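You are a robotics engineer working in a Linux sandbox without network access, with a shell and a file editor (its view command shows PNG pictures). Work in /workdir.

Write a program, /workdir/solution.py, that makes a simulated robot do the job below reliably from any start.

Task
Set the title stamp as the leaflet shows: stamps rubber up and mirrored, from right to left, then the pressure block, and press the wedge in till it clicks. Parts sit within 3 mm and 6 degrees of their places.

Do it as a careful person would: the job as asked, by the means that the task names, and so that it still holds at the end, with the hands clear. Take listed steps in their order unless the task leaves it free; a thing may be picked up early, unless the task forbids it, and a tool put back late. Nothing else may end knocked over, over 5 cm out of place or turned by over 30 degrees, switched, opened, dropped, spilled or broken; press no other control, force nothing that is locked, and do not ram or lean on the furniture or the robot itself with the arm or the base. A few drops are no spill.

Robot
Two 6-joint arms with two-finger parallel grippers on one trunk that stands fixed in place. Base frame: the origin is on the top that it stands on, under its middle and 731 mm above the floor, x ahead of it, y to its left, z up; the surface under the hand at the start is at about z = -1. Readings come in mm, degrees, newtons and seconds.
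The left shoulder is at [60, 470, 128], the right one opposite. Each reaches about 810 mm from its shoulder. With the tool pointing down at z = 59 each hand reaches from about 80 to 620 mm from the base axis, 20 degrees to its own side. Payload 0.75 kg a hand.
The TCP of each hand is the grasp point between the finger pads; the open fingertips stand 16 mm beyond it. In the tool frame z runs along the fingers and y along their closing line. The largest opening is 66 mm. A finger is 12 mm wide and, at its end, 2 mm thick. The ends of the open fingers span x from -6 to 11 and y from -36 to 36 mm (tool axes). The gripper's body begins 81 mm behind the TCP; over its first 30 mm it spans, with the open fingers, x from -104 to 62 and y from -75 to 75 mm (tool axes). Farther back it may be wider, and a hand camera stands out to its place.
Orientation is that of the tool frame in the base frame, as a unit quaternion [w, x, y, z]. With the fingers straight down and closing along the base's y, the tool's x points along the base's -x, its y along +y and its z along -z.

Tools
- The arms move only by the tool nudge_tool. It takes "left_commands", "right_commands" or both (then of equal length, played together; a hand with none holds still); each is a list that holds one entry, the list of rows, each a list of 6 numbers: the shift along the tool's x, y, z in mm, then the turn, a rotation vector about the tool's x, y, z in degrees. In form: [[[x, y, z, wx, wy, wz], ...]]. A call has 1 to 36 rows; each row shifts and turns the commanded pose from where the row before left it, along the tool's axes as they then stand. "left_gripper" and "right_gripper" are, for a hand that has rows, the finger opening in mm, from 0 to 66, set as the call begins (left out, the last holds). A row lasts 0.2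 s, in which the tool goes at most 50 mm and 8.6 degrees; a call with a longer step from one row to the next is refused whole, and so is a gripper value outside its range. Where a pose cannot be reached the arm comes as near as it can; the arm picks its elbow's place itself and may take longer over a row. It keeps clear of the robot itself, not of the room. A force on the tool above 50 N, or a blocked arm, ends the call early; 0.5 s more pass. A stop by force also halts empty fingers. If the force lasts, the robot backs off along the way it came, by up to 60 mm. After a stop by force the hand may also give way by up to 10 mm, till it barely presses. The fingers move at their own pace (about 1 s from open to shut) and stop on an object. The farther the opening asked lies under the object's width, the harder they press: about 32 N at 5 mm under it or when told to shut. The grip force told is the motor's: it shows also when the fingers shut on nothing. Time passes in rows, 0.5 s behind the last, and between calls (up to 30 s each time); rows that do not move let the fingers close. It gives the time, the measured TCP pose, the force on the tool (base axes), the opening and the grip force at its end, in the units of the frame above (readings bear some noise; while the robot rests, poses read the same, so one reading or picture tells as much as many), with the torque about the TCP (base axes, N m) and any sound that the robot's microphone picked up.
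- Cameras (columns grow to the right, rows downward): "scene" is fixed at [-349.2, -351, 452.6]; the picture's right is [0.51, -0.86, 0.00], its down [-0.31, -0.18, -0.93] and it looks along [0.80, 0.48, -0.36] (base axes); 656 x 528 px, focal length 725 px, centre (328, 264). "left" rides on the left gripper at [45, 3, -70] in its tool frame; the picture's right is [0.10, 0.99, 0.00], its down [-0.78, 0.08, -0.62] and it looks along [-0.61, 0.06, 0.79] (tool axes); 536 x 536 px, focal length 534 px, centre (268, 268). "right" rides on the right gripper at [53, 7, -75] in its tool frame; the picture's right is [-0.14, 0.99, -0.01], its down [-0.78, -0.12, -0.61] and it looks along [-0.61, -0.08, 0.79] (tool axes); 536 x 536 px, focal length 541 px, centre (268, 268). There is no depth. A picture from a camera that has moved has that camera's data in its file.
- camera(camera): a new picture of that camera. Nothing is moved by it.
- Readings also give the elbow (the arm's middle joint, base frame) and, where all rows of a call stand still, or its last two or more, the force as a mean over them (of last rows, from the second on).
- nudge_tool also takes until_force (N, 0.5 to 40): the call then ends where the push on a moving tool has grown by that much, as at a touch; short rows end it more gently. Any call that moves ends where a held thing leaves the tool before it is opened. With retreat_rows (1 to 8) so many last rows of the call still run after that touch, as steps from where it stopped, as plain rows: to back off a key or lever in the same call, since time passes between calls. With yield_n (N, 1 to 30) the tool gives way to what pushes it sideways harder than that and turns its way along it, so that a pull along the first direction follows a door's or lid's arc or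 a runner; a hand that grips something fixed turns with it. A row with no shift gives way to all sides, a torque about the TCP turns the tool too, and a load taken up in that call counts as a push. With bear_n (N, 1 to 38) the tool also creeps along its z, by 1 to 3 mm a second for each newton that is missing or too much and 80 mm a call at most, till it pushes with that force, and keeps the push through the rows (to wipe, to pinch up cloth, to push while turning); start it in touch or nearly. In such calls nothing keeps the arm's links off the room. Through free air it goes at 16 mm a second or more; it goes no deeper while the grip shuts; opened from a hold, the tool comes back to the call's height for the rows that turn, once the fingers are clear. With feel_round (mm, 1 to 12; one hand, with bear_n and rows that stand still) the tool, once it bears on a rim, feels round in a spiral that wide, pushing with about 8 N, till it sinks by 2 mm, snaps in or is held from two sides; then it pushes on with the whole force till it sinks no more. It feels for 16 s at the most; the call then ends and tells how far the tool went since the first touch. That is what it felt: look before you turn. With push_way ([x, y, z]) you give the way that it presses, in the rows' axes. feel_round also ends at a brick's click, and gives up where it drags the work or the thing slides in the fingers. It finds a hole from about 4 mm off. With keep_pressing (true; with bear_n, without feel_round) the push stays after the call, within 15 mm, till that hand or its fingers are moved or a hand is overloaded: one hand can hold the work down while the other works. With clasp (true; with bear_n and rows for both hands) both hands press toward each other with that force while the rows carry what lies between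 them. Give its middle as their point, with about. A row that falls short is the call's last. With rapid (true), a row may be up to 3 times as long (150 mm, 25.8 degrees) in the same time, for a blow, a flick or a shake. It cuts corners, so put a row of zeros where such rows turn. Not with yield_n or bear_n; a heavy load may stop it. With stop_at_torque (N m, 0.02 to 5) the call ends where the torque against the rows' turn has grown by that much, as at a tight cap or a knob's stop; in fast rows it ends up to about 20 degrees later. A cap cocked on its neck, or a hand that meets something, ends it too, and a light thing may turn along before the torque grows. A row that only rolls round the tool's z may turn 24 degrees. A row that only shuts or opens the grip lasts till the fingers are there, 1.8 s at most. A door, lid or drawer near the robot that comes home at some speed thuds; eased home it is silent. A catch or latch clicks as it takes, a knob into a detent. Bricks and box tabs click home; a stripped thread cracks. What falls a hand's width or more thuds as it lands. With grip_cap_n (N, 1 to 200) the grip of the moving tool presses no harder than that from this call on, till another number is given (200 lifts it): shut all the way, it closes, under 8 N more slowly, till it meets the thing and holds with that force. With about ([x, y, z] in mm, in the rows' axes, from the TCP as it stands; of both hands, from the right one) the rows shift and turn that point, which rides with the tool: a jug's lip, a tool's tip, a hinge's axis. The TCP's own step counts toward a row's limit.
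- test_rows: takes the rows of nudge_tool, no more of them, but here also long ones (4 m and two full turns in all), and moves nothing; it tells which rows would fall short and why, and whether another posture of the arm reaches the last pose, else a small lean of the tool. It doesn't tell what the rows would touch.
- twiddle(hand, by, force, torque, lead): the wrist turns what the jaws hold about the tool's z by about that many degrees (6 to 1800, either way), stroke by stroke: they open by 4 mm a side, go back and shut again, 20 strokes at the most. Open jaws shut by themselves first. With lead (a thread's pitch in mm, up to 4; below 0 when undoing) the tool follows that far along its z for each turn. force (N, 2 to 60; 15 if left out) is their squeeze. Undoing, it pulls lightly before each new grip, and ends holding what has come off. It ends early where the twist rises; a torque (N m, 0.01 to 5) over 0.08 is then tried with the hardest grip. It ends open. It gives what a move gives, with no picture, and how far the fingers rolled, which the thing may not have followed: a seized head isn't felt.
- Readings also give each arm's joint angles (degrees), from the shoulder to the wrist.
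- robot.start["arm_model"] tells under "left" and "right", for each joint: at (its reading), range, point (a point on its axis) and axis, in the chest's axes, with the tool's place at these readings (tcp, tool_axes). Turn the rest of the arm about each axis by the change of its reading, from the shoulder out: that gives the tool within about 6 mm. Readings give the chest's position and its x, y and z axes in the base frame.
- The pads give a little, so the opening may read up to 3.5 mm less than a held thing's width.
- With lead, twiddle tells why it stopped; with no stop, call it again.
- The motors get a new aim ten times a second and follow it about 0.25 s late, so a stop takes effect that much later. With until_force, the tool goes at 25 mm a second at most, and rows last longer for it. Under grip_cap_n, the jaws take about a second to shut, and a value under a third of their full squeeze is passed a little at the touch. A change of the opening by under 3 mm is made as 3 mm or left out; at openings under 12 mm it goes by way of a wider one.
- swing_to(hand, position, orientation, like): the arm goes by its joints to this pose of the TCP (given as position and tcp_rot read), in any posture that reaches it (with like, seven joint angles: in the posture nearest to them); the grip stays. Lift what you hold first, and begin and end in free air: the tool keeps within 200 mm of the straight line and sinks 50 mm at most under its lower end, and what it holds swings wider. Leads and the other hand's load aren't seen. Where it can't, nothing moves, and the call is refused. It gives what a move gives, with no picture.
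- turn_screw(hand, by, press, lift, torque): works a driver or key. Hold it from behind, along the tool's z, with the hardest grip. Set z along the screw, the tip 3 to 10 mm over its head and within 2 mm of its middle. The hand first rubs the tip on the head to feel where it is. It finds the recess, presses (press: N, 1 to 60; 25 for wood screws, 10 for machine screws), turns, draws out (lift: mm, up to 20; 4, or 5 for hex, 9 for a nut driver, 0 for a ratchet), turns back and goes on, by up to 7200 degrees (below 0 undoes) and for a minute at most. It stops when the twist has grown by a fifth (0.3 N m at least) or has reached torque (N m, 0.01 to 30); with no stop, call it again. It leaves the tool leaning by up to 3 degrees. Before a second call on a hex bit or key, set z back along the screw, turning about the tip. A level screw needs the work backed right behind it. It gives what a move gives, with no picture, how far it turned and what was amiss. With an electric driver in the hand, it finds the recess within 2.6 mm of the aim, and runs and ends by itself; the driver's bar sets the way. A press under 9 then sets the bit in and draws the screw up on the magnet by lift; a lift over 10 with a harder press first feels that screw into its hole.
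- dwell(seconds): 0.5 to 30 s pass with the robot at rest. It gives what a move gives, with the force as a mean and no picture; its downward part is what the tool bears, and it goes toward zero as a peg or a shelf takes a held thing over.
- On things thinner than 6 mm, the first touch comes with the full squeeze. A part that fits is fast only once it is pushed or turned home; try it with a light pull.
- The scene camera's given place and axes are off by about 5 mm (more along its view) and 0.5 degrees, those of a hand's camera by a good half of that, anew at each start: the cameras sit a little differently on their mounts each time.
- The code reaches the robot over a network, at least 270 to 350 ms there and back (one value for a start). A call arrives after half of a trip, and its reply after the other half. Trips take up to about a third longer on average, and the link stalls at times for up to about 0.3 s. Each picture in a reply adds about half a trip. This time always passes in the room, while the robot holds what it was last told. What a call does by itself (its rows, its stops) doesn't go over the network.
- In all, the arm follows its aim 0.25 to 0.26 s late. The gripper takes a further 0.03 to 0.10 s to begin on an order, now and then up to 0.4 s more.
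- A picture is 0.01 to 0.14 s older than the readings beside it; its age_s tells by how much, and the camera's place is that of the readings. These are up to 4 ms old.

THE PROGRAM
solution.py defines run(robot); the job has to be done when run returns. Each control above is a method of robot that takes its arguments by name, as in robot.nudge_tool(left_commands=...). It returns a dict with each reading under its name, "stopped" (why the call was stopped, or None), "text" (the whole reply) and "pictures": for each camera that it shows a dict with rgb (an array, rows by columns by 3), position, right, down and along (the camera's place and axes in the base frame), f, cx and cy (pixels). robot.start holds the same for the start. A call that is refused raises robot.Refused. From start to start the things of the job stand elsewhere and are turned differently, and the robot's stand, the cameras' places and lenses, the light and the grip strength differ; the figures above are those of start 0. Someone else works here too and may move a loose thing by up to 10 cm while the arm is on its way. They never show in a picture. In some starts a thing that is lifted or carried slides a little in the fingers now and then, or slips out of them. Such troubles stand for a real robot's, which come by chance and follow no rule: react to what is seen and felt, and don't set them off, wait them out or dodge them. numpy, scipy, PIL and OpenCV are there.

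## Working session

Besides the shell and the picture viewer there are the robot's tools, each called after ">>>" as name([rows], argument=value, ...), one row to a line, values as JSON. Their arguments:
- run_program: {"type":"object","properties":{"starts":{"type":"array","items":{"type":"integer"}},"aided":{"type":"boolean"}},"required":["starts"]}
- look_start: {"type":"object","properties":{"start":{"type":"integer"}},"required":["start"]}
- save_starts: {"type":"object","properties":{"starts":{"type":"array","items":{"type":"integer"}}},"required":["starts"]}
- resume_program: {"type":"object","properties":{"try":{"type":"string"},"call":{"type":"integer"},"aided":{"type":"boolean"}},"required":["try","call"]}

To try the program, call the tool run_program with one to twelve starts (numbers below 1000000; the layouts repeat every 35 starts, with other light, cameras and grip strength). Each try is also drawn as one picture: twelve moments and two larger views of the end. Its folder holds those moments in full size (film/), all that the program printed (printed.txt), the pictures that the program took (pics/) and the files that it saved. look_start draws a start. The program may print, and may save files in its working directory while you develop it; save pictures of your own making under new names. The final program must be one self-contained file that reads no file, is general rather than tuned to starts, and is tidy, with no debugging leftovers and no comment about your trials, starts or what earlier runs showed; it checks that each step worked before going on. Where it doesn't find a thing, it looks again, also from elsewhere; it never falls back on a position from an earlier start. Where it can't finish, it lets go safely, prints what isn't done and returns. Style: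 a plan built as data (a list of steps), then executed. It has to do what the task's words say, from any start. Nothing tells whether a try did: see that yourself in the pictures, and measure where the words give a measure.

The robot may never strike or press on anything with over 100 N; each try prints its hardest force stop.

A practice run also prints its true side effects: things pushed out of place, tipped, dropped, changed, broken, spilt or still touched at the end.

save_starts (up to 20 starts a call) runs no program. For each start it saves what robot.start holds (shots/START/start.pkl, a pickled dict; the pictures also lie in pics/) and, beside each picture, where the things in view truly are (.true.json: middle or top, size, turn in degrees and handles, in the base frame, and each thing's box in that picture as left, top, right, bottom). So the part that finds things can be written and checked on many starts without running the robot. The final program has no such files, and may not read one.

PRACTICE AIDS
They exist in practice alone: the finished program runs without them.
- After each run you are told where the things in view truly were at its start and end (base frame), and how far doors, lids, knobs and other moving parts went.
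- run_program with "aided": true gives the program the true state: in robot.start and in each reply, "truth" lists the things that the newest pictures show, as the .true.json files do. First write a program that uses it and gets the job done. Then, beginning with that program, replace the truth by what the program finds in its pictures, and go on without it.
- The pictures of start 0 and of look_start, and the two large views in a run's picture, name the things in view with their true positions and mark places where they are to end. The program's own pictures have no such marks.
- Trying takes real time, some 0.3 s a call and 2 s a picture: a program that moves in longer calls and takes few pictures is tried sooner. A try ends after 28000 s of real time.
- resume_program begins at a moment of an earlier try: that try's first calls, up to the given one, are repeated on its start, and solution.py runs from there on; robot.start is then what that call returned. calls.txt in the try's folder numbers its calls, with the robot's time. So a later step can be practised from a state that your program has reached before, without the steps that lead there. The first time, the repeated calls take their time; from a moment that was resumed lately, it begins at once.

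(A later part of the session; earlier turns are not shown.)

```bash
cd /workdir && cat src/g_arm.py src/h_room.py src/i_hand.py
```

```text
# ------------------------------------------------------------------ an arm and its errors

JOINT_LOW = np.array([-150, -60, 30, -150, 14, -168.0])
JOINT_HIGH = np.array([150, 63, 160, 150, 119, 168.0])
SLACK = 6.0
STIFFNESS = np.array([3800, 3800, 3800, 800, 800, 800.0])  # N mm a degree
ELBOW_OUTWARD = 90.0
# Likely errors: the base's pose against the board, the zeros of joints 2 to 6, the camera's pose on the hand.
ERROR_SPREAD = np.array([30, 30, 12, 0.4, 0.4, 8] + [0.6, 0.6, 3, 3, 3] + [2.7] * 3 + [0.25] * 3, float)
READING_NOISE = np.diag([0.15] * 3 + [0.04] * 3) ** 2


def read_tool(reply, hand):
    w, x, y, z = reply[hand + "_tcp_rot"]
    return pose(Rotation.from_quat([x, y, z, w]).as_matrix(), reply[hand + "_position"])


def about_axis(axis, degrees):
    """Rotation matrices about y (1) or z (2), for any number of angles."""
    cos, sin = np.cos(np.radians(degrees)), np.sin(np.radians(degrees))
    out = np.zeros(np.shape(degrees) + (3, 3))
    i, j = (axis + 1) % 3, (axis + 2) % 3
    out[..., axis, axis], out[..., i, i], out[..., j, j], out[..., i, j], out[..., j, i] = 1, cos, cos, -sin, sin
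    return out


class Arm:
    """Kinematics of one arm, and how it differs from its readings, learnt from where its camera was."""

    def __init__(self, name, start):
        model = start["arm_model"][name]
        shoulder, elbow, wrist = (np.array(model["point"][i]) for i in (1, 3, 5))
        self.shoulder = shoulder + start["chest position"]
        self.upper, self.fore, self.tool = norm(elbow - shoulder), norm(wrist - elbow), norm(model["tcp"] - wrist)
        self.crank = np.degrees(np.arccos((elbow - shoulder)[2] / self.upper)) - model["at"][1]
        self.given_mount = inverse(read_tool(start, name)) @ camera_pose(start["pictures"][name])
        self.rough_base = np.eye(4)
        self.errors = np.zeros(len(ERROR_SPREAD))
        self.sightings = []

    def elbow(self, q):
        upper = about_axis(2, q[..., 0]) @ about_axis(1, q[..., 1] + self.crank)
        return self.shoulder + self.upper * upper[..., 2]

    def forward(self, q):
        """The tool's pose as the robot reads it at these joint angles."""
        fore = about_axis(2, q[..., 0]) @ about_axis(1, q[..., 1] + q[..., 2])
        out = np.zeros(q.shape[:-1] + (4, 4))
        out[..., :3, :3] = fore @ about_axis(2, q[..., 3]) @ about_axis(1, q[..., 4]) @ about_axis(2, q[..., 5])
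        out[..., :3, 3] = self.elbow(q) + self.fore * fore[..., 2] + self.tool * out[..., :3, 2]
        out[..., 3, 3] = 1
        return out

    def backward(self, T):
        """The joint angles for a pose as the robot reads it; beyond its reach the elbow comes out straight."""
        wrist = T[..., :3, 3] - self.tool * T[..., :3, 2] - self.shoulder
        span = np.linalg.norm(wrist, axis=-1)
        bend = np.arccos(np.clip((span ** 2 - self.upper ** 2 - self.fore ** 2) / (2 * self.upper * self.fore), -1, 1))
        rise = np.arctan2(self.fore * np.sin(bend), self.upper + self.fore * np.cos(bend))
        q1 = np.degrees(np.arctan2(wrist[..., 1], wrist[..., 0]))
        q2 = np.degrees(np.arccos(wrist[..., 2] / span) - rise) - self.crank
        q3 = np.degrees(bend) + self.crank
        R = (about_axis(2, q1) @ about_axis(1, q2 + q3)).swapaxes(-1, -2) @ T[..., :3, :3]
        hand = np.degrees([np.arctan2(R[..., 1, 2], R[..., 0, 2]), np.arccos(np.clip(R[..., 2, 2], -1, 1)),
                           np.arctan2(R[..., 2, 1], -R[..., 2, 0])])
        return np.stack([q1, q2, q3, *hand], axis=-1)

    def leeway(self, q):
        """Degrees left to the nearest limit; below zero the posture is not to be taken."""
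        outward = (self.elbow(q)[..., 1] - self.shoulder[1]) * np.sign(self.shoulder[1])
        return np.minimum(np.minimum(q - JOINT_LOW, JOINT_HIGH - q).min(axis=-1), (ELBOW_OUTWARD - outward) / 5)

    def base(self, errors=None):
        return moved(self.rough_base, (self.errors if errors is None else errors)[:6])

    def mount(self, errors=None):
        return moved(self.given_mount, (self.errors if errors is None else errors)[11:])

    def true_tool(self, q, errors=None):
        """Where the tool truly is, in the board's frame."""
        errors = self.errors if errors is None else errors
        return self.base(errors) @ self.forward(q + np.r_[0, errors[6:11]])

    def joints_for(self, T):
        return self.backward(inverse(self.base()) @ T) - np.r_[0, self.errors[6:11]]

    def learn(self, q, eye, covariance):
        """Takes in that the camera was at this pose, and fits the errors to all such sightings."""
        self.sightings.append((q, eye, np.linalg.cholesky(np.linalg.inv(covariance + READING_NOISE)).T))
        joints, eyes, weights = (np.array(column) for column in zip(*self.sightings))

        def misfit(scaled):
            expected = self.true_tool(joints, scaled * ERROR_SPREAD) @ self.mount(scaled * ERROR_SPREAD)
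            turns = Rotation.from_matrix(eyes[:, :3, :3] @ expected[:, :3, :3].swapaxes(1, 2))
            miss = np.c_[eyes[:, :3, 3] - expected[:, :3, 3], turns.as_rotvec(degrees=True)]
            return np.r_[np.einsum("nij,nj->ni", weights, miss).ravel(), scaled]

        self.errors = ERROR_SPREAD * least_squares(misfit, self.errors / ERROR_SPREAD, loss="soft_l1", f_scale=2).x

    def loads(self, q):
        """A measure of the weight that each joint bears."""
        near = q + np.vstack([np.zeros(6), np.eye(6)])
        T = self.forward(near)
        height = 0.09 * self.elbow(near)[:, 2] + 0.11 * (T[:, 2, 3] - 0.7 * self.tool * T[:, 2, 2])
        return height[0] - height[1:]

    def strain(self, q):
        """Degrees by which each joint's command has to lead for the fingertips to push straight down with 1 N."""
        height = spread_over(self.true_tool(q + np.vstack([np.zeros(6), np.eye(6)])), TIP[None])[:, 0, 2]
        return np.degrees(height[0] - height[1:]) / STIFFNESS


class Lag:
    """Degrees by which each joint trails its command, from weight and friction; learnt by a Kalman filter."""

    def __init__(self, arm):
        self.arm = arm
        self.way = np.zeros(6)
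        self.gains = np.array([[0, 0, 0.17, 0], [0.7, -0.88, 0.38, 0.37], [-0.1, 0, 0.45, 0],
                               [0, -8, 0.2, 0], [0, -8, 0.2, 0], [0, 0, 0.2, 0]])
        self.covariance = np.array([np.diag([0.3, load, 0.15, 0.15]) ** 2 for load in (0, 0.4, 0.4, 3, 3, 0)])

    def terms(self, q):
        loads = self.arm.loads(q)
        return np.stack([np.ones(6), loads, self.way, self.way * np.abs(loads)], axis=-1)

    def command(self, before, after):
        self.way = np.clip(self.way + (after - before) / 0.03, -1, 1)
        return after + (self.gains * self.terms(after)).sum(axis=1)

    def learn(self, command, q):
        terms = self.terms(q)
        self.covariance[:, 0, 0] += 0.04 ** 2
        pull = np.einsum("jab,jb->ja", self.covariance, terms)
        gain = pull / ((pull * terms).sum(axis=1, keepdims=True) + 0.1 ** 2)
        self.gains += gain * np.clip(command - q - (self.gains * terms).sum(axis=1), -1, 1)[:, None]
        self.covariance -= gain[:, :, None] * pull[:, None, :]

# ------------------------------------------------------------------ the gripper's shape and the room round it

TIP = np.array([3.8, 0.0, 16.4])
WIDE = 66.0
# Sections of a finger in the tool's frame: z, least and greatest x, inner and outer y beyond half the opening.
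FINGER = np.array([[16.4, -1.5, 9, 0, 2], [0, -7.3, 14.8, 1.6, 10], [-20, -14.5, 21, 3.5, 16], [-50, -27, 32, 6.5, 26]])
# The rail, the camera and the motor's housing: middle and half size.
GRIPPER_BODY = [((0, 0, -98), (35, 75, 17)), ((50, 0, -73), (12, 14, 11)), ((-90, 0, -122), (25, 22, 23))]
# The trunk's foot, the trunk and the arms' feet, in the base frame.
ROBOT_BODY = [((0, 0), (60, 60, 110)), ((-45, 0), (70, 40, 600)), ((60, 470), (60, 60, 160)), ((60, -470), (60, 60, 160))]
LEAFLET = shift(0, 203, TABLE_LEVEL) @ turn(x=64)
SURFACES = [(shift(z=TABLE_LEVEL - 200), np.array([2000, 2000, 200])),
            (shift(*BOARD_MIDDLE, -50), np.r_[BOARD_HALF, 50])]
FENCES = [(np.eye(4), np.array([70, 28, 8])), (np.eye(4), np.array([130, 14, 8]))]
WALLS = [(shift(*side * (HOLDER_HALF + CHANNEL_HALF) / 2),
          np.r_[np.where(side, (HOLDER_HALF - CHANNEL_HALF) / 2, HOLDER_HALF), HOLDER_TOP]) for side in SIDES[:, :2]]
HOLDER = FENCES + WALLS + [(np.eye(4), np.r_[HOLDER_HALF, CHANNEL_FLOOR])]
LEAFLET_BOX = LEAFLET @ shift(0, 148, -20), np.array([290, 160, 28])


def finger_points(gap, heights=FINGER[:, 0]):
    """Corner points of both fingers at these heights: [finger, point]."""
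    sections = np.array([np.interp(-np.array(heights), -FINGER[:, 0], column) for column in FINGER.T]).T
    one = np.array([(x, gap / 2 + y, z) for z, low, high, inner, outer in sections
                    for x, y in ((low, inner), (high, inner), (0.75 * low + 1, outer), (0.75 * high + 1, outer),
                                 (TIP[0], outer))])
    return np.array([one, one * [1, -1, 1]])


@lru_cache(None)
def gripper_points(gap):
    """Points on the gripper at this opening, and the room that each of them needs."""
    fingers = finger_points(gap, (16.4, 10, 2, -8, -20, -35, -50)).reshape(-1, 3)
    body = [middle + np.multiply(half, (x, y, z)) for middle, half in GRIPPER_BODY
            for x in (-1, 0, 1) for y in (-1, 0, 1) for z in (-1, 1) if z > 0 or x * y]
    return np.vstack([fingers, body]), np.r_[0.5 + (TIP[2] - fingers[:, 2]) / 15, np.full(len(body), 6.0)]


def distances(points, boxes):
    """From each point to the nearest of these boxes; below zero inside one."""
    flat = np.float32(points).reshape(-1, 3).T
    nearest = np.full(flat.shape[1], 1000, np.float32)
    for T, half in boxes:
        back = np.float32(inverse(T))
        beyond = np.abs(back[:3, :3] @ flat + back[:3, 3:]) - np.float32(half)[:, None]
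        nearest = np.minimum(nearest, beyond.max(axis=0))
    return nearest.reshape(np.shape(points)[:-1])


def spread_over(poses, points):
    """The points, given in the frame of each of these poses: [pose, point]."""
    return points @ poses[..., :3, :3].swapaxes(-1, -2) + poses[..., None, :3, 3]


class Room:
    """What is known to stand where, and whether the wedge has been heard to click."""

    def __init__(self):
        self.loose = []
        self.row = []
        self.clicked = False

    def fixtures(self):
        return SURFACES + HOLDER + [LEAFLET_BOX]

    def obstacles(self, but=None):
        return self.fixtures() + [part.box for part in self.loose + self.row if part is not but]

# ------------------------------------------------------------------ moving and looking with one hand

DOWN = turn(y=180)
ROW_PACE, ROW_LIMIT, MOST_ROWS = np.array([36.0, 8.0]), np.array([48.0, 8.4]), 36
CAMERA_SLANT = 38.0
HOVER = 40.0
WAY = np.linspace(0, 1, 61)[:, None]
DETOURS = np.vstack([np.outer((2, 4, 7, 11, 16, 22), (0, -1, 0, 0, 1, 0)),
                     np.random.default_rng(0).normal(0, np.outer(np.linspace(0.3, 1.5, 200), (12, 12, 12, 9, 15, 70)))])


class Trouble(Exception):
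    """Something did not go as planned."""


class Blocked(Trouble):
    """A hand or its load came down on something."""


def eased(count):
    """Shares of a way after each of so many rows, with a gentle start and a gentler end."""
    steps = np.arange(count) + 0.5
    speeds = np.minimum(np.minimum(steps / 2, (steps[::-1] / 4) ** 1.5), 1)
    return np.cumsum(speeds) / speeds.sum()


class Hand:
    """An arm with its gripper and camera. Its poses are true ones, in the board's frame."""

    def __init__(self, robot, name, room):
        self.robot, self.name, self.room = robot, name, room
        self.arm = Arm(name, robot.start)
        self.lag = Lag(self.arm)
        self.note(robot.start)
        self.command, self.opening = self.q, WIDE
        self.load = None
        self.rest = self.arm.backward(shift(260, 0.85 * self.arm.shoulder[1], 230) @ DOWN)

    def note(self, reply):
        self.reply = reply
        self.q = self.arm.backward(read_tool(reply, self.name))
        self.gap = reply[self.name + "_finger_gap"]
        self.room.clicked |= any(sound in reply["text"] for sound in ("snap", "click"))

    @property
    def tool(self):
        return self.arm.true_tool(self.q)

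    def send(self, commands, opening=None, **options):
        """Runs these joint commands as rows of the tool."""
        chain = [self.command]
        for command in commands:
            pieces = np.max(apart(self.arm.forward(chain[-1]), self.arm.forward(command)) / ROW_LIMIT)
            chain += list(np.linspace(chain[-1], command, int(pieces) + 2)[1:])
        poses = self.arm.forward(np.array(chain))
        rows = [np.r_[step[:3, 3], turn_of(step)].tolist() for step in np.linalg.inv(poses[:-1]) @ poses[1:]]
        if opening is not None:
            self.opening = options[self.name + "_gripper"] = float(opening)
        for first in range(0, len(rows), MOST_ROWS):
            self.note(self.robot.nudge_tool(**{self.name + "_commands": [rows[first:first + MOST_ROWS]]}, **options))
            if self.reply["stopped"] or "out of reach" in self.reply["text"]:
                self.command, self.lag.way = self.q, np.zeros(6)
                raise Trouble(f"the {self.name} arm stopped: {self.reply['stopped'] or 'out of reach'}")
        self.command = chain[-1]

    def follow(self, path, pace=1.0, opening=None):
        """Takes the joints along this path, leading each by its lag."""
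        poses = self.arm.forward(path)
        effort = np.cumsum([0] + [1e-6 + np.max(apart(*pair) / ROW_PACE) for pair in zip(poses, poses[1:])])
        marks = effort[-1] * eased(int(effort[-1] / pace) + 5)
        steps = np.array([np.interp(marks, effort, joint) for joint in path.T]).T
        self.send([self.lag.command(*pair) for pair in zip([path[0], *steps], steps)], opening)

    def push(self, T, pace=0.2, opening=None):
        """Moves the tool straight towards this pose, where it may touch something; gives how far above it stays."""
        path = self.arm.joints_for(np.array([blend(self.tool, T, share) for share in np.linspace(0, 1, 8)]))
        if self.arm.leeway(path[-1]) < -SLACK:
            raise Trouble(f"a place is beyond the {self.name} arm's reach")
        self.follow(path, pace, opening)
        return self.tool[2, 3] - T[2, 3]

    def settle(self, T, tolerance, opening=None):
        """Moves through free air till the fingertips or their load are within so many mm of this pose.

        The tolerance holds across the closing line, along it and upward."""
        point = self.load.place if self.load else TIP
        axes = np.array([np.cross(T[:3, 1], UP), T[:3, 1], UP])
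        for lagging in (9, 5, 5, 5, 5, 5):
            if self.push(T, 0.4, opening) > lagging:
                raise Blocked(f"the {self.name} hand is held up on its way down")
            self.lag.learn(self.command, self.q)
            if norm(axes @ (apply(self.tool, point) - apply(T, point)) / tolerance) < 1:
                break

    def bear_down(self, T, most):
        """Sets the shut fingertips down at this pose and pushes harder and harder, up to a click or so many N."""
        self.travel(self.arm.joints_for(shift(z=25) @ T), 0)
        self.settle(shift(z=5) @ T, (1, 1, 2))
        self.push(T)
        lag, aim = self.command - self.arm.joints_for(T), T
        for force in np.arange(0, most + 1, 2):
            q = self.arm.joints_for(aim)
            self.send(np.linspace(self.command, q + lag + force * self.arm.strain(q), 4)[1:])
            drift = apply(self.tool, TIP) - apply(T, TIP)
            trace("  press", force, drift, self.reply[self.name + "_contact_force"])
            if self.room.clicked or norm(drift[:2]) > 5:
                break
            aim = shift(*-0.5 * drift[:2]) @ aim
        self.rise(HOVER)

    def rise(self, height):
        """Lifts the tool by so much, or by less at the edge of its reach."""
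        for share in (1, 0.8, 0.6, 0.4, 0.2):
            above = shift(z=share * height) @ self.tool
            if self.arm.leeway(self.arm.joints_for(above)) > -SLACK:
                self.push(above, 0.4)
                break

    def set_fingers(self, opening):
        self.send([self.command] * 3, opening)

    def clearance(self, poses, gap, obstacles):
        """The room to spare round the gripper at each pose."""
        points, needs = gripper_points(round(gap))
        robot = [(self.arm.base() @ shift(*foot), half) for foot, half in ROBOT_BODY]
        return (distances(spread_over(poses, points), obstacles + robot) - needs).min(axis=-1)

    def ways_to(self, q):
        """Joint paths to q: the straight one, then ever higher arcs, then ever wider detours."""
        yield self.q + WAY * (q - self.q)
        level = self.q + np.clip(1.25 * WAY - 0.125, 0, 1) * (q - self.q)
        hump = np.minimum(1, 6 * np.minimum(WAY, 1 - WAY))
        for detour in DETOURS:
            yield np.clip(level + hump * detour, JOINT_LOW - SLACK, JOINT_HIGH + SLACK)

    def travel(self, q, opening=None):
        """Swings the arm to these joint angles, in an arc just high enough to pass over everything."""
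        obstacles = self.room.obstacles()
        rising = 40 * np.minimum(WAY, 1 - WAY)[:, 0]
        for wanted in (12, 4):
            for path in self.ways_to(q):
                poses = self.arm.true_tool(path)
                room = self.clearance(poses, max(self.gap, opening or 0), obstacles)
                if self.load:
                    room = np.minimum(room, distances(spread_over(poses, self.load.corners), obstacles).min(axis=-1))
                at_ends = np.where(WAY[:, 0] < 0.5, room[0], room[-1])
                if np.all(room >= np.minimum(wanted, at_ends - 1 + rising)) and self.arm.leeway(path).min() >= -SLACK:
                    self.follow(path, 1.0, opening)
                    return self.lag.learn(self.command, self.q)
        raise Trouble(f"the {self.name} arm finds no free way")

    def look(self):
        """Takes a picture, fixes its pose on the board's grid and learns from that."""
        view = self.snap()
        sure = len(self.arm.sightings) > 7
        covariance = fit_grid(view, *((1.5, 0.5) if sure else (4, 1.2)))
        if covariance is not None:
            self.arm.learn(self.q, view.eye, covariance)
        return view

    def snap(self):
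        picture = self.robot.camera(camera=self.name)["pictures"][self.name]
        self.q = self.arm.backward(camera_pose(picture) @ inverse(self.arm.given_mount))
        view = View(picture, self.tool @ self.arm.mount())
        for finger in finger_points(self.gap + bool(self.load)):
            view.hide(apply(self.tool, finger), 5 if len(self.arm.sightings) > 3 else 25)
        return view

    def view_from(self, point, distance, slant=0.0, headings=range(0, 360, 15)):
        """Joint angles that aim the camera at a point, about so far off and so slanted, and their cost."""
        options = list(itertools.product(headings, (0, 12, 25, 38, 50), (1, 0.8, 1.3, 1.7)))
        poses = np.array([turn(z=heading) @ DOWN @ turn(y=CAMERA_SLANT - lean) for heading, lean, _ in options])
        _, leans, ranges = np.array(options).T
        eyes = poses @ self.arm.mount()
        poses[:, :3, 3] = point - eyes[:, :3, 3] - (distance * ranges)[:, None] * eyes[:, :3, 2]
        joints = self.arm.joints_for(poses)
        costs = np.abs(leans - slant) / 12 + 5 * np.abs(np.log(ranges)) + np.abs(joints - self.q).max(axis=1) / 120
        costs[(self.arm.leeway(joints) < 2) | (self.clearance(poses, WIDE, self.room.obstacles()) < 12)] = np.inf
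        return joints[np.argmin(costs)], costs.min()

    def aim(self, point, distance, slant=0.0, headings=range(0, 360, 15)):
        """Brings the camera there; tells whether that could be done."""
        q, cost = self.view_from(np.array(point, float), distance, slant, headings)
        try:
            if cost < np.inf:
                self.travel(q, WIDE)
        except Trouble as trouble:
            print(f"A view is left out: {trouble}")
            return False
        return cost < np.inf

    def sight_holder(self):
        """Fixes the camera's pose by the grid and tells the grid's cells apart by the holder."""
        view = self.snap()
        expected, first = view.eye, not self.arm.sightings
        covariance = fit_grid(view, 18, 8, 30, -150) if first else fit_grid(view, 12, 6, 8, -20)
        if covariance is None:
            return False
        cells = np.array([shift(GRID * i, GRID * j) for i in range(-10, 11) for j in range(-7, 8)])
        scores, shares = edge_scores(view, HOLDER_WIRE, cells, 2.0)
        best, second = np.argsort(-scores)[:2]
        if scores[best] < 0.35:
            return False
        view.eye = inverse(cells[best]) @ view.eye
        if first:
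            yaw = turn(z=turn_of(view.eye @ inverse(expected))[2])
            self.arm.rough_base = shift(*(view.eye - yaw @ expected)[:2, 3]) @ yaw @ self.arm.rough_base
        trace("holder", self.name, cells[best][:2, 3], scores[[best, second]], shares[best])
        if shares[best] < 0.9 or scores[best] < scores[second] + 0.05:
            return False
        covariance = fit_grid(view, 3, 0.9)
        if covariance is not None:
            self.arm.learn(self.q, view.eye, covariance)
        return covariance is not None

    def get_bearings(self):
        """Finds the holder, then looks at it from several sides to learn the arm's errors."""
        side = np.sign(self.arm.shoulder[1])
        lengthwise = [[way + aside for aside in (-15, 0, 15)] for way in (0, 180)]
        for ahead, aside in ((280, 20), (280, 180), (280, -120), (380, 60), (200, 100)):
            self.arm.rough_base = inverse(shift(ahead, side * aside, 13) @ turn(z=-90))
            for headings in (sum(lengthwise, []), *lengthwise):
                if not self.arm.sightings and self.aim((0, 0, 0), 340, 0, headings):
                    self.sight_holder()
            if self.arm.sightings:
                break
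        for (distance, slant), headings in itertools.product(((290, 25), (330, 0), (300, 38)), lengthwise):
            if len(self.arm.sightings) < 4 and self.aim((0, 0, 0), distance, slant, headings):
                self.sight_holder()
        if len(self.arm.sightings) < 3:
            raise Trouble(f"the {self.name} camera does not find the holder")
```

```bash
cd /workdir && cat src/j_plan.py src/k_scout.py
```

```text
# ------------------------------------------------------------------ choosing grips

REGRIP_COST = 2.5


@dataclass
class Move:
    """One hand takes a part by a grip (the tool's pose in the part's frame) to its slot or to a stop on the way."""
    hand: Hand
    grip: np.ndarray
    goal: np.ndarray
    final: bool


@lru_cache(None)
def grips_of(kind):
    """All the grips of a kind, and what each costs: shallow ones hold less well."""
    options = list(itertools.product((0, 90, 180, 270), np.arange(-180, 180, 7.5), (0, 5)))
    grips = [shift(z=kind.grip_height) @ turn(z=side) @ DOWN @ turn(y=lean) @ shift(*-TIP) @ shift(z=-shallow)
             for side, lean, shallow in options]
    return np.array(grips), np.array(options)[:, 2] * 1.5


def grip_width(kind, grip):
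    return 2 * kind.half[np.argmax(np.abs(grip[:3, 1]))]


def reach_costs(hand, tools, obstacles):
    """What it costs this hand to bring its tool down to each of these poses."""
    tilts = np.degrees(np.arccos(np.clip(-tools[..., 2, 2], -1, 1)))
    costs = np.where(tilts < 55, (tilts / 25) ** 2, np.inf)
    some = np.isfinite(costs)
    leeway = np.min([hand.arm.leeway(hand.arm.joints_for(shift(z=lift) @ tools[some])) for lift in (0, HOVER)], axis=0)
    costs[some] += np.where(leeway > 0, 1.5 * np.exp(-np.abs(leeway) / 5), np.inf)
    some = np.isfinite(costs)
    room = hand.clearance(tools[some], 25, obstacles)
    costs[some] += np.where(room > 0, 1.5 * np.exp(-np.abs(room) / 2), np.inf)
    return costs


def free_spots(hands, room, part):
    """Places on the board with room all round where the part can be put down to be taken anew."""
    spots = np.array([(x, y, 10) for x in range(-300, 301, 15) for y in range(-90, 141, 15)], float)
    space = distances(spots, HOLDER + [other.box for other in room.loose if other is not part])
    spots, space = spots[space > 27], space[space > 27]
    ranges = [np.linalg.norm((spots - apply(hand.arm.base(), hand.arm.shoulder))[:, :2], axis=1) for hand in hands]
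    chosen = []
    for effort in [np.maximum(*ranges)] * 3 + [np.abs(reach - 470) + np.abs(spots[:, 0]) / 3 for reach in ranges] * 2:
        fresh = np.all([np.linalg.norm(spots - spot, axis=1) > 50 for spot in chosen], axis=0)
        chosen.append(spots[np.argmin(np.where(fresh, effort - 2 * np.minimum(space, 50), np.inf))])
    return chosen


def plan_move(hands, room, part, slot):
    """The first move of the cheapest chain of grips that brings the part into its slot, or None."""
    kind, obstacles = part.kind, room.obstacles(but=part)
    grips, extras = grips_of(kind)

    def costs_at(places):
        return np.hstack([reach_costs(hand, np.array(places)[:, None] @ grips, obstacles) + extras / 2 for hand in hands])

    goals = [slot @ twin for twin in kind.twins]
    over_row = np.maximum(-(np.array(goals)[:, None] @ grips)[..., 0, 2], 0)
    setting = costs_at(goals) + np.tile(np.where(np.abs(grips[:, 1, 1]) > 0.9, 6 * over_row, np.inf), len(hands))
    taking = costs_at([part.pose])
    totals = taking + np.where(part.named or not kind.is_stamp, setting, np.inf)
    if totals.min() > REGRIP_COST + taking.min() + setting.min():
        stances = [np.eye(4)] + ([] if part.upright else [turn(y=90) @ turn(z=roll) for roll in range(0, 360, 90)])
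        stops = [kind.resting(stance, *spot[:2], yaw, 0.0)
                 for spot in free_spots(hands, room, part) for stance in stances for yaw in range(0, 360, 30)]
        stopping, onward = costs_at(stops), setting
        for _ in range(3):
            onward = np.vstack([setting, stopping + REGRIP_COST + (stopping + onward.min(axis=0)).min(axis=1)[:, None]])
        goals, totals = goals + stops, np.vstack([totals, taking + onward[len(setting):]])
    goal, best = np.unravel_index(totals.argmin(), totals.shape)
    if totals[goal, best] == np.inf:
        return None
    return Move(hands[best // len(grips)], grips[best % len(grips)], goals[goal], goal < len(setting))

# ------------------------------------------------------------------ keeping track of the parts

SURVEY = [(side * x, y) for side in (1, -1) for x, y in ((60, -40), (190, -40), (320, -40), (320, 100), (190, 100), (60, 100))]
SURROUNDINGS = [(side * x, y) for side in (1, -1) for x, y in ((90, -160), (270, -160), (430, -60), (430, 120), (290, 220), (90, 190))]
SEEN, SURE = 0.33, 0.42


class Scout:
    """Looks for parts with the hands' cameras and keeps the room up to date."""

    def __init__(self, hands, room):
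        self.hands, self.room = hands, room

    def use(self, hand):
        """Sends the other hand to its rest."""
        for other in self.hands:
            if other is not hand and np.abs(other.q - other.rest)[:3].max() > 3:
                other.travel(other.rest)
        return hand

    def view_of(self, point, distance, slant=0.0, headings=range(0, 360, 15)):
        """A view of this point by whichever hand has it easier, or None."""
        point = np.array(point, float)
        costs = [hand.view_from(point, distance, slant, headings)[1] for hand in self.hands]
        hand = self.hands[np.argmin(costs)]
        return hand.look() if min(costs) < np.inf and self.use(hand).aim(point, distance, slant, headings) else None

    def views_of(self, point, distance, ways):
        """Slanted views of this point, looking about these ways."""
        views = [self.view_of(point, distance, 38, range(way - 30, way + 31, 15)) for way in ways]
        return [view for view in views if view]

    def enter(self, part):
        """Notes a part, in place of whatever was thought to be there."""
        self.room.loose = [other for other in self.room.loose if norm(other.place - part.place) > 14] + [part]

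    def note_stamps(self, view, level=0.0):
        in_row = hidden_by([part.box for part in self.room.row] + SURFACES)
        for part in standing_stamps(view, level):
            if rests(part) and not in_row(view.eye[:3, 3], part.place + GLYPH_HEIGHT * UP):
                self.enter(part)

    def note_others(self, view, kinds, level=0.0):
        """Notes parts of these kinds, however they lie, wherever the view shows something unexplained."""
        known = HOLDER + [LEAFLET_BOX] + [part.box for part in self.room.row + self.room.loose if part.named]
        for seed, tints in odd_patches(view, level, known):
            fits = [best_outline([view], kind, seed, level) for kind in kinds if kind.likeness(tints).mean() > 0.2]
            for part in fits:
                rivals = [other.score for other in self.room.loose if norm(other.place - part.place) < 20]
                if part.score > max(rivals + [SEEN]) and view.shows(part.corners).all() and rests(part):
                    trace("noted", part.kind.name, part.place, part.score)
                    part.guessed = True
                    self.enter(part)

    def survey(self):
        views = [view for view in (self.view_of((x, y, 0), 300) for x, y in SURVEY) if view]
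        for view in views:
            self.note_stamps(view)
        for view in views:
            self.note_others(view, [KINDS["block"], KINDS["wedge"]])

    def inspect(self, part):
        """Looks closely from three sides at a part known only by its outline, and keeps or drops it."""
        views = self.views_of(part.place, 150, (330, 90, 210))
        self.room.loose.remove(part)
        for view in views:
            self.note_stamps(view, part.level)
        if not views or any(other.named and norm(other.place - part.place) < 14 for other in self.room.loose):
            return
        hidden = hidden_by(self.room.obstacles())
        found = best_outline(views, part.kind, part.place, part.level, hidden)
        trace("inspected", found.kind.name, found.place, found.pose[:3, 2], found.score)
        if found.score > SURE:
            self.enter(found)

    def recall(self, kind):
        """The known parts of this kind, each made sure of."""
        while guesses := [part for part in self.room.loose if part.kind is kind and part.guessed]:
            self.inspect(guesses[0])
        return [part for part in self.room.loose if part.kind is kind]

    def scan(self, place, kinds=(), slant=0.0):
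        """Notes the stamps that stand round this place, and parts of these kinds however they lie."""
        view = self.view_of(np.r_[place[:2], 0], 300, slant)
        for level in (0.0, TABLE_LEVEL) if view else ():
            self.note_stamps(view, level)
            self.note_others(view, kinds, level)

    def find(self, kind, count, near):
        """The parts of this kind; till so many are known, it searches outward from a place."""
        places = [near] + sorted(SURVEY + SURROUNDINGS, key=lambda place: norm(place - near[:2]))
        for slant, place in itertools.product((0, 25), places):
            if len(self.recall(kind)) < count:
                self.scan(place, [kind], slant)
        return self.recall(kind)

    def read_title(self):
        for distance, x in itertools.product((260, 320, 220), (135, 185, 85, 235, 35, -35, -135)):
            view = self.view_of(apply(LEAFLET, (x, 50, 0)), distance, 50, range(60, 121, 15))
            title = view and read_leaflet(view)
            if title:
                return title
        raise Trouble("the leaflet cannot be read")


def rests(part):
    """Whether the part can be as it is seen: on the board or the table, and not inside the holder."""
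    core = apply(part.pose, box_corners(part.kind.half - 3))
    return abs(level_at(part.place) - part.level) < 1 and distances(core, HOLDER).min() > 0
```

```bash
cd /workdir && cat src/l_job.py src/z_dev.py
```

```text
# ------------------------------------------------------------------ the job

# How a part can shift and turn between two walls: in the fingers and in the holder.
IN_HAND = np.eye(6)[[0, 2, 4, 1, 3, 5]] * [[6], [6], [14], [4], [4], [4]]
IN_CHANNEL = np.eye(6)[[0, 2, 4, 1, 3, 5]] * [[4], [3], [6], [1.5], [1], [1]]
FITS = 0.45
PLAY = 3.0
SEATED = (2.5, 5)
ACROSS = [way + aside for way in (90, 270) for aside in (-30, -15, 0, 15, 30)]
PRESS_LIMIT = 40.0
MOST_MOVES = 24


@dataclass
class Step:
    """What to do with which part, where it belongs, and how many of its kind are then still loose."""
    action: str
    kind: Kind = None
    slot: np.ndarray = None
    loose: int = 0

    def __str__(self):
        return f"{self.action} the {self.kind.name if self.kind else 'row'}"


def make_plan(title):
    """The steps of the job; the row is filled from its right end."""
    steps, edge = [], CHANNEL_HALF[0]
    kinds = [KINDS[name] for name in [*title, "block", "wedge"]]
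    for index, kind in enumerate(kinds):
        slot = kind.resting(np.eye(4), edge - kind.half[0], 0, 0, CHANNEL_FLOOR)
        steps.append(Step("set", kind, slot, kinds[index:].count(kind)))
        edge -= 2 * kind.half[0]
    return steps + [Step("press", KINDS["wedge"], steps[-1].slot), Step("check")]


def sits_in(part, slot, leeway=SEATED):
    return part.score > FITS and np.all(np.less(apart(slot, part.pose), leeway))


class Job:
    def __init__(self, robot):
        self.room = Room()
        self.hands = [Hand(robot, name, self.room) for name in HANDS]
        self.scout = Scout(self.hands, self.room)
        self.slots = []

    def look_round(self):
        """Finds the holder and the parts; gives the title that the leaflet shows."""
        for hand in self.hands:
            hand.follow(np.linspace(hand.q, hand.rest, 9))
        for hand in self.hands:
            self.scout.use(hand).get_bearings()
        title = self.scout.read_title()
        self.scout.survey()
        trace([(p.kind.name, *np.round(p.place[:2]).tolist()) for p in self.room.loose], title)
        return title

    def pick(self, hand, part, grip):
        """Takes the part by this grip and lifts it."""
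        self.scout.use(hand).travel(hand.arm.joints_for(shift(z=HOVER) @ part.pose @ grip), WIDE)
        self.room.loose.remove(part)
        part = self.confirm(hand, part)
        tool, near = part.pose @ grip, HOLDER + [other.box for other in self.room.loose + self.room.row]
        openings = grip_width(part.kind, grip) + np.array([20, 16, 12, 8])
        opening = next((gap for gap in openings if hand.clearance(tool, gap, near) > 2), openings[-1])
        hand.settle(shift(z=20) @ tool, (2.5, 2, 4), opening)
        part = self.confirm(hand, part)
        hand.settle(part.pose @ grip, (1.2, 1.5, 1.2))
        hand.set_fingers(0)
        if abs(hand.gap - grip_width(part.kind, grip) + 1.5) > 3:
            raise Trouble(f"the fingers shut to {hand.gap} mm")
        hand.load = Part(part.kind, inverse(hand.tool) @ part.pose, named=part.named)
        hand.load.pose[1, 3] = 0
        hand.rise(HOVER)
        self.gauge(hand)

    def confirm(self, hand, part):
        """The part as the camera above it shows it now."""
        view, hidden = hand.look(), hidden_by(self.room.obstacles())
        part = refit([view], part, hidden=hidden)
        if part.score < FITS:
            raise Trouble("it is no longer where it was")
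        return part

    def gauge(self, hand):
        """Measures how the part sits in the fingers; gives the tool's pose in the part's frame."""
        if hand.gap < 4:
            raise Trouble("it has left the fingers")
        view = hand.look()
        view.eye = hand.arm.mount()
        load = refit([view], hand.load, IN_HAND)
        if load.score < FITS:
            raise Trouble("it sits askew in the fingers")
        hand.load = load
        return inverse(load.pose)

    def let_go(self, hand):
        hand.set_fingers(min(hand.gap + 12, WIDE))
        hand.load = None
        hand.rise(HOVER)

    def put_down(self, hand, stop):
        """Sets the held part down on the board, to be taken anew."""
        hand.travel(hand.arm.joints_for(shift(z=HOVER) @ stop @ inverse(hand.load.pose)))
        tool = stop @ self.gauge(hand)
        hand.settle(shift(z=6) @ tool, (3, 3, 2))
        hand.push(shift(z=-1) @ tool)
        kind, named = hand.load.kind, hand.load.named
        part = Part(kind, shift(*(hand.tool - tool)[:2, 3]) @ stop, named=named, guessed=kind.is_stamp and not named)
        self.let_go(hand)
        self.scout.enter(part)

    def insert(self, hand, slot):
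        """Lowers the held part into the holder a little left of the row and slides it up to the row."""
        kind, row = hand.load.kind, self.room.row
        edge = row[-1].place[0] - row[-1].kind.half[0] if row else CHANNEL_HALF[0]
        beside = shift(x=min(edge - kind.half[0] - slot[0, 3], 0) - PLAY) @ slot
        entry = shift(x=max(kind.half[0] + 0.5 - CHANNEL_HALF[0] - beside[0, 3], 0)) @ beside
        hand.travel(hand.arm.joints_for(shift(z=HOVER) @ beside @ inverse(hand.load.pose)))
        for dodge in (shift(), shift(-1.5, 0.8), shift(1.2, -0.8)):
            self.room.clicked = False
            try:
                hand.settle(shift(z=34) @ beside @ self.gauge(hand), (1.5, 2, 3))
                hand.settle(shift(z=17) @ beside @ inverse(hand.load.pose), 9)
                grip = self.gauge(hand)
                hand.settle(shift(z=16) @ dodge @ entry @ grip, (1.1, 0.7, 2))
                trace("  rim", step_between(entry, hand.tool @ hand.load.pose))
                short = hand.push(shift(z=0.5) @ dodge @ entry @ grip)
                trace("  in", step_between(entry, hand.tool @ hand.load.pose), hand.reply[hand.name + "_contact_force"])
                if short < 5:
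                    break
            except Blocked as trouble:
                print(f"{kind.name}: {trouble}")
            hand.rise(slot[2, 3] + HOVER - apply(hand.tool, hand.load.place)[2])
        else:
            raise Trouble("it does not go into the holder")
        if kind.name != "wedge":
            hand.push(shift(x=2.5) @ slot @ grip)
            trace("  slid", step_between(slot, hand.tool @ hand.load.pose), hand.reply[hand.name + "_contact_force"])
        self.let_go(hand)

    def check_seat(self, kind, slot):
        """Looks at the slot from the side, in doubt from both sides, and adds the part to the row if it sits there."""
        meant, hidden = Part(kind, slot, named=kind.is_stamp), hidden_by(self.room.obstacles())
        leeway = (5, 7) if kind.name == "wedge" else SEATED
        view = self.scout.view_of(meant.place, 150, 38, ACROSS) or self.scout.view_of(meant.place, 150)
        if not view:
            raise Trouble("its slot cannot be seen")
        part = refit([view], meant, IN_CHANNEL, hidden)
        if not sits_in(part, slot, leeway):
            part = refit([view, *self.scout.views_of(meant.place, 150, (90, 270))], meant, IN_CHANNEL, hidden)
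        if part.score < FITS:
            raise Trouble("it is not in its slot")
        if not sits_in(part, slot, leeway):
            self.scout.enter(part)
            raise Trouble("it does not sit right")
        self.room.row.append(part)
        self.slots.append(slot)

    def lay_aside(self, hand):
        """Lowers the held part, turned as it is, onto a free spot of the board."""
        hand.rise(HOVER)
        corners = apply(hand.tool, hand.load.corners)
        lowered = shift(*-corners.mean(axis=0)[:2], -corners[:, 2].min()) @ hand.tool
        tools = np.array([shift(*spot[:2]) @ turn(z=yaw) @ lowered
                          for spot in free_spots(self.hands, self.room, None) for yaw in range(0, 360, 30)])
        tool = tools[np.argmin(reach_costs(hand, tools, self.room.obstacles()))]
        hand.travel(hand.arm.joints_for(shift(z=HOVER) @ tool))
        hand.push(tool)

    def recover(self, hand):
        """Brings the hand back into free air, with nothing in it."""
        for _ in range(3):
            try:
                if hand.load and hand.gap > 4:
                    self.lay_aside(hand)
                if hand.opening < WIDE:
                    self.let_go(hand)
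                return
            except Trouble as trouble:
                print(f"While freeing the hand: {trouble}")
        raise Trouble(f"the {hand.name} hand cannot be freed")

    def set(self, step):
        """Brings a part into its slot, by as many grips as that takes."""
        last_seen = step.slot[:3, 3]
        for _ in range(MOST_MOVES):
            parts = sorted(self.scout.find(step.kind, step.loose, last_seen), key=lambda p: norm(p.place - last_seen))
            if not parts:
                raise Trouble("it is nowhere to be seen")
            move = plan_move(self.hands, self.room, parts[0], step.slot)
            if not move:
                raise Trouble("no hand can get at it")
            trace(step.kind.name, parts[0].place, move.hand.name, move.goal[:3, 3], (parts[0].pose @ move.grip)[:3, 2], (move.goal @ move.grip)[:3, 2], (move.goal @ move.grip)[:3, 0])
            try:
                self.pick(move.hand, parts[0], move.grip)
                if move.final:
                    self.insert(move.hand, move.goal)
                else:
                    self.put_down(move.hand, move.goal)
            except Trouble as trouble:
                print(f"{step.kind.name}: {trouble}")
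                self.recover(move.hand)
                last_seen = apply(move.hand.tool, TIP)
                continue
            last_seen = move.goal[:3, 3]
            if move.final:
                try:
                    return self.check_seat(step.kind, move.goal)
                except Trouble as trouble:
                    print(f"{step.kind.name}: {trouble}")
        raise Trouble("it cannot be brought into its slot")

    def press(self, step):
        """Pushes the wedge's head straight down till it clicks."""
        for _ in range(3):
            if self.room.clicked:
                return
            wedge = self.room.row[-1]
            head = apply(wedge.pose, wedge.kind.half * UP)
            tools = np.array([shift(*head) @ turn(z=heading) @ DOWN @ turn(y=lean) @ shift(*-TIP)
                              for heading in range(0, 360, 15) for lean in range(-30, 31, 5)])
            costs = [reach_costs(hand, tools, self.room.fixtures()) + 0.2 * np.abs(tools[:, 0, 0]) for hand in self.hands]
            which, best = np.unravel_index(np.argmin(costs), np.shape(costs))
            self.scout.use(self.hands[which]).bear_down(tools[best], PRESS_LIMIT)
            if not self.room.clicked:
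                self.room.row.pop()
                self.check_seat(step.kind, self.slots.pop())
        if not self.room.clicked:
            raise Trouble("it does not click")

    def check(self, step):
        """Looks over the whole row from both sides."""
        views = [view for x in (-55, 55) for view in self.scout.views_of((x, 0, 30), 200, (90, 270))]
        wrong = []
        for part, slot in zip(self.room.row, self.slots):
            meant = Part(part.kind, slot, named=part.named)
            if not views or not sits_in(refit(views, meant, IN_CHANNEL, hidden_by(self.room.obstacles(but=part))), slot, (3, 6)):
                wrong.append(part.kind.name)
        if wrong:
            raise Trouble(f"{', '.join(wrong)} cannot be seen to sit right")

    def stand_clear(self):
        for hand in self.hands:
            try:
                if hand.load:
                    self.recover(hand)
                hand.travel(hand.rest, WIDE)
            except Trouble as trouble:
                print(f"The {hand.name} hand is not back at rest: {trouble}")


def carry_out(job, steps):
    for index, step in enumerate(steps):
        try:
            getattr(job, step.action)(step)
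        except Trouble as trouble:
            raise Trouble(f"cannot {step}: {trouble}. Not done: {', '.join(map(str, steps[index:]))}") from None


def run(robot):
    job = Job(robot)
    try:
        carry_out(job, make_plan(job.look_round()))
        print("The title is set and the wedge has clicked.")
    except (Trouble, robot.Refused) as trouble:
        print(f"The title stamp is not finished: {trouble}.")
    job.stand_clear()
import pickle as _pickle, time as _time, io as _io
np.set_printoptions(precision=2, suppress=True, linewidth=200)
_LOG = []
_TXT = []
_SNAPS = []
_print = print
def trace(*a): _TXT.append(' '.join(f'{x:.2f}' if isinstance(x, (float, np.floating)) else str(x) for x in a))
def print(*a): trace('!!', *a); _print(*a)
class _Rec:
    def __init__(s, robot): s._r = robot; s.start = robot.start; s.Refused = robot.Refused; s.n = globals().get('_CALL', 0); s.truth = None
    def __getattr__(s, name):
        def call(**kw):
            r = getattr(s._r, name)(**kw); s.n += 1
            if r.get('truth') is not None: s.truth = r['truth']
            odd = [l for l in r['text'].split('\n') if not l.startswith(('time', 'left_', 'right_', 'chest', 'left joints', 'right joints'))]
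            if name != 'camera' and (odd or r['stopped']): trace('CALL', s.n, odd)
            _LOG.append(dict(kind=name, n=s.n, kw=kw, r={k: v for k, v in r.items() if k not in ('pictures', 'truth')}))
            return r
        return call
class _P(_pickle.Pickler):
    def persistent_id(s, o):
        if isinstance(o, _Rec): return ('robot', 0)
        if isinstance(o, Kind): return ('kind', o.name)
        if isinstance(o, type) and globals().get(o.__name__) is o and o.__module__ == __name__: return ('class', o.__name__)
def _dumps(o):
    b = _io.BytesIO(); _P(b, 1).dump(o) if 0 else _P(b).dump(o); return b.getvalue()
def _loads(b, robot=None):
    u = _pickle.Unpickler(_io.BytesIO(b))
    u.persistent_load = lambda p: robot if p[0] == 'robot' else KINDS[p[1]] if p[0] == 'kind' else globals()[p[1]]
    return u.load()
def _snapped(name):
    f = getattr(Job, name)
    def g(self, *a):
        _SNAPS.append((self.hands[0].robot.n, name, _dumps((self, a)))); trace('SNAP', len(_SNAPS) - 1, _SNAPS[-1][0], name)
        return f(self, *a)
    setattr(Job, name, g)
for _n in ('set', 'press', 'insert', 'check'):
    if hasattr(Job, _n): _snapped(_n)
_refit = refit
def refit(views, part, freedom=FLAT, hidden=None):
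    out = _refit(views, part, freedom, hidden)
    _LOG.append(dict(kind='refit', views=[v.n for v in views], eyes=[v.eye for v in views], name=part.kind.name, named=part.named, prior=part.pose, pose=out.pose, score=out.score, in_hand=freedom is IN_HAND, freedom=freedom, boxes=hidden and hidden.__closure__[0].cell_contents))
    return out
_snap = Hand.snap
def _snap2(self):
    v = _snap(self); v.n = self.robot.n
    _LOG.append(dict(kind='view', n=v.n, h=self.name, v=v.__dict__, q=self.q, gap=self.gap, tool=self.tool, mount=self.arm.mount(), truth=self.robot.truth, errors=self.arm.errors))
    for e in [e for e in _LOG if 'v' in e][:-1]: _strip(e)
    return v
def _strip(e):
    v = e.pop('v'); e.update({k: v[k] for k in ('eye', 'on_grid', 'grey', 'focal', 'centre')})
Hand.snap = _snap2
_run = run
def run(robot):
    rec = _Rec(robot); t = _time.process_time()
    _LOG.clear(); _LOG.append(dict(kind='start', r={k: v for k, v in robot.start.items() if k != 'pictures'}))
    try: _run(rec)
    finally:
        for e in _LOG:
            if 'v' in e: _strip(e)
        _pickle.dump(_LOG, open('log.pkl', 'wb')); _pickle.dump(_SNAPS, open('snaps.pkl', 'wb')); print('cpu', round(_time.process_time() - t), 'calls', rec.n); open('trace.txt', 'w').write('\n'.join(_TXT) + '\n')
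```

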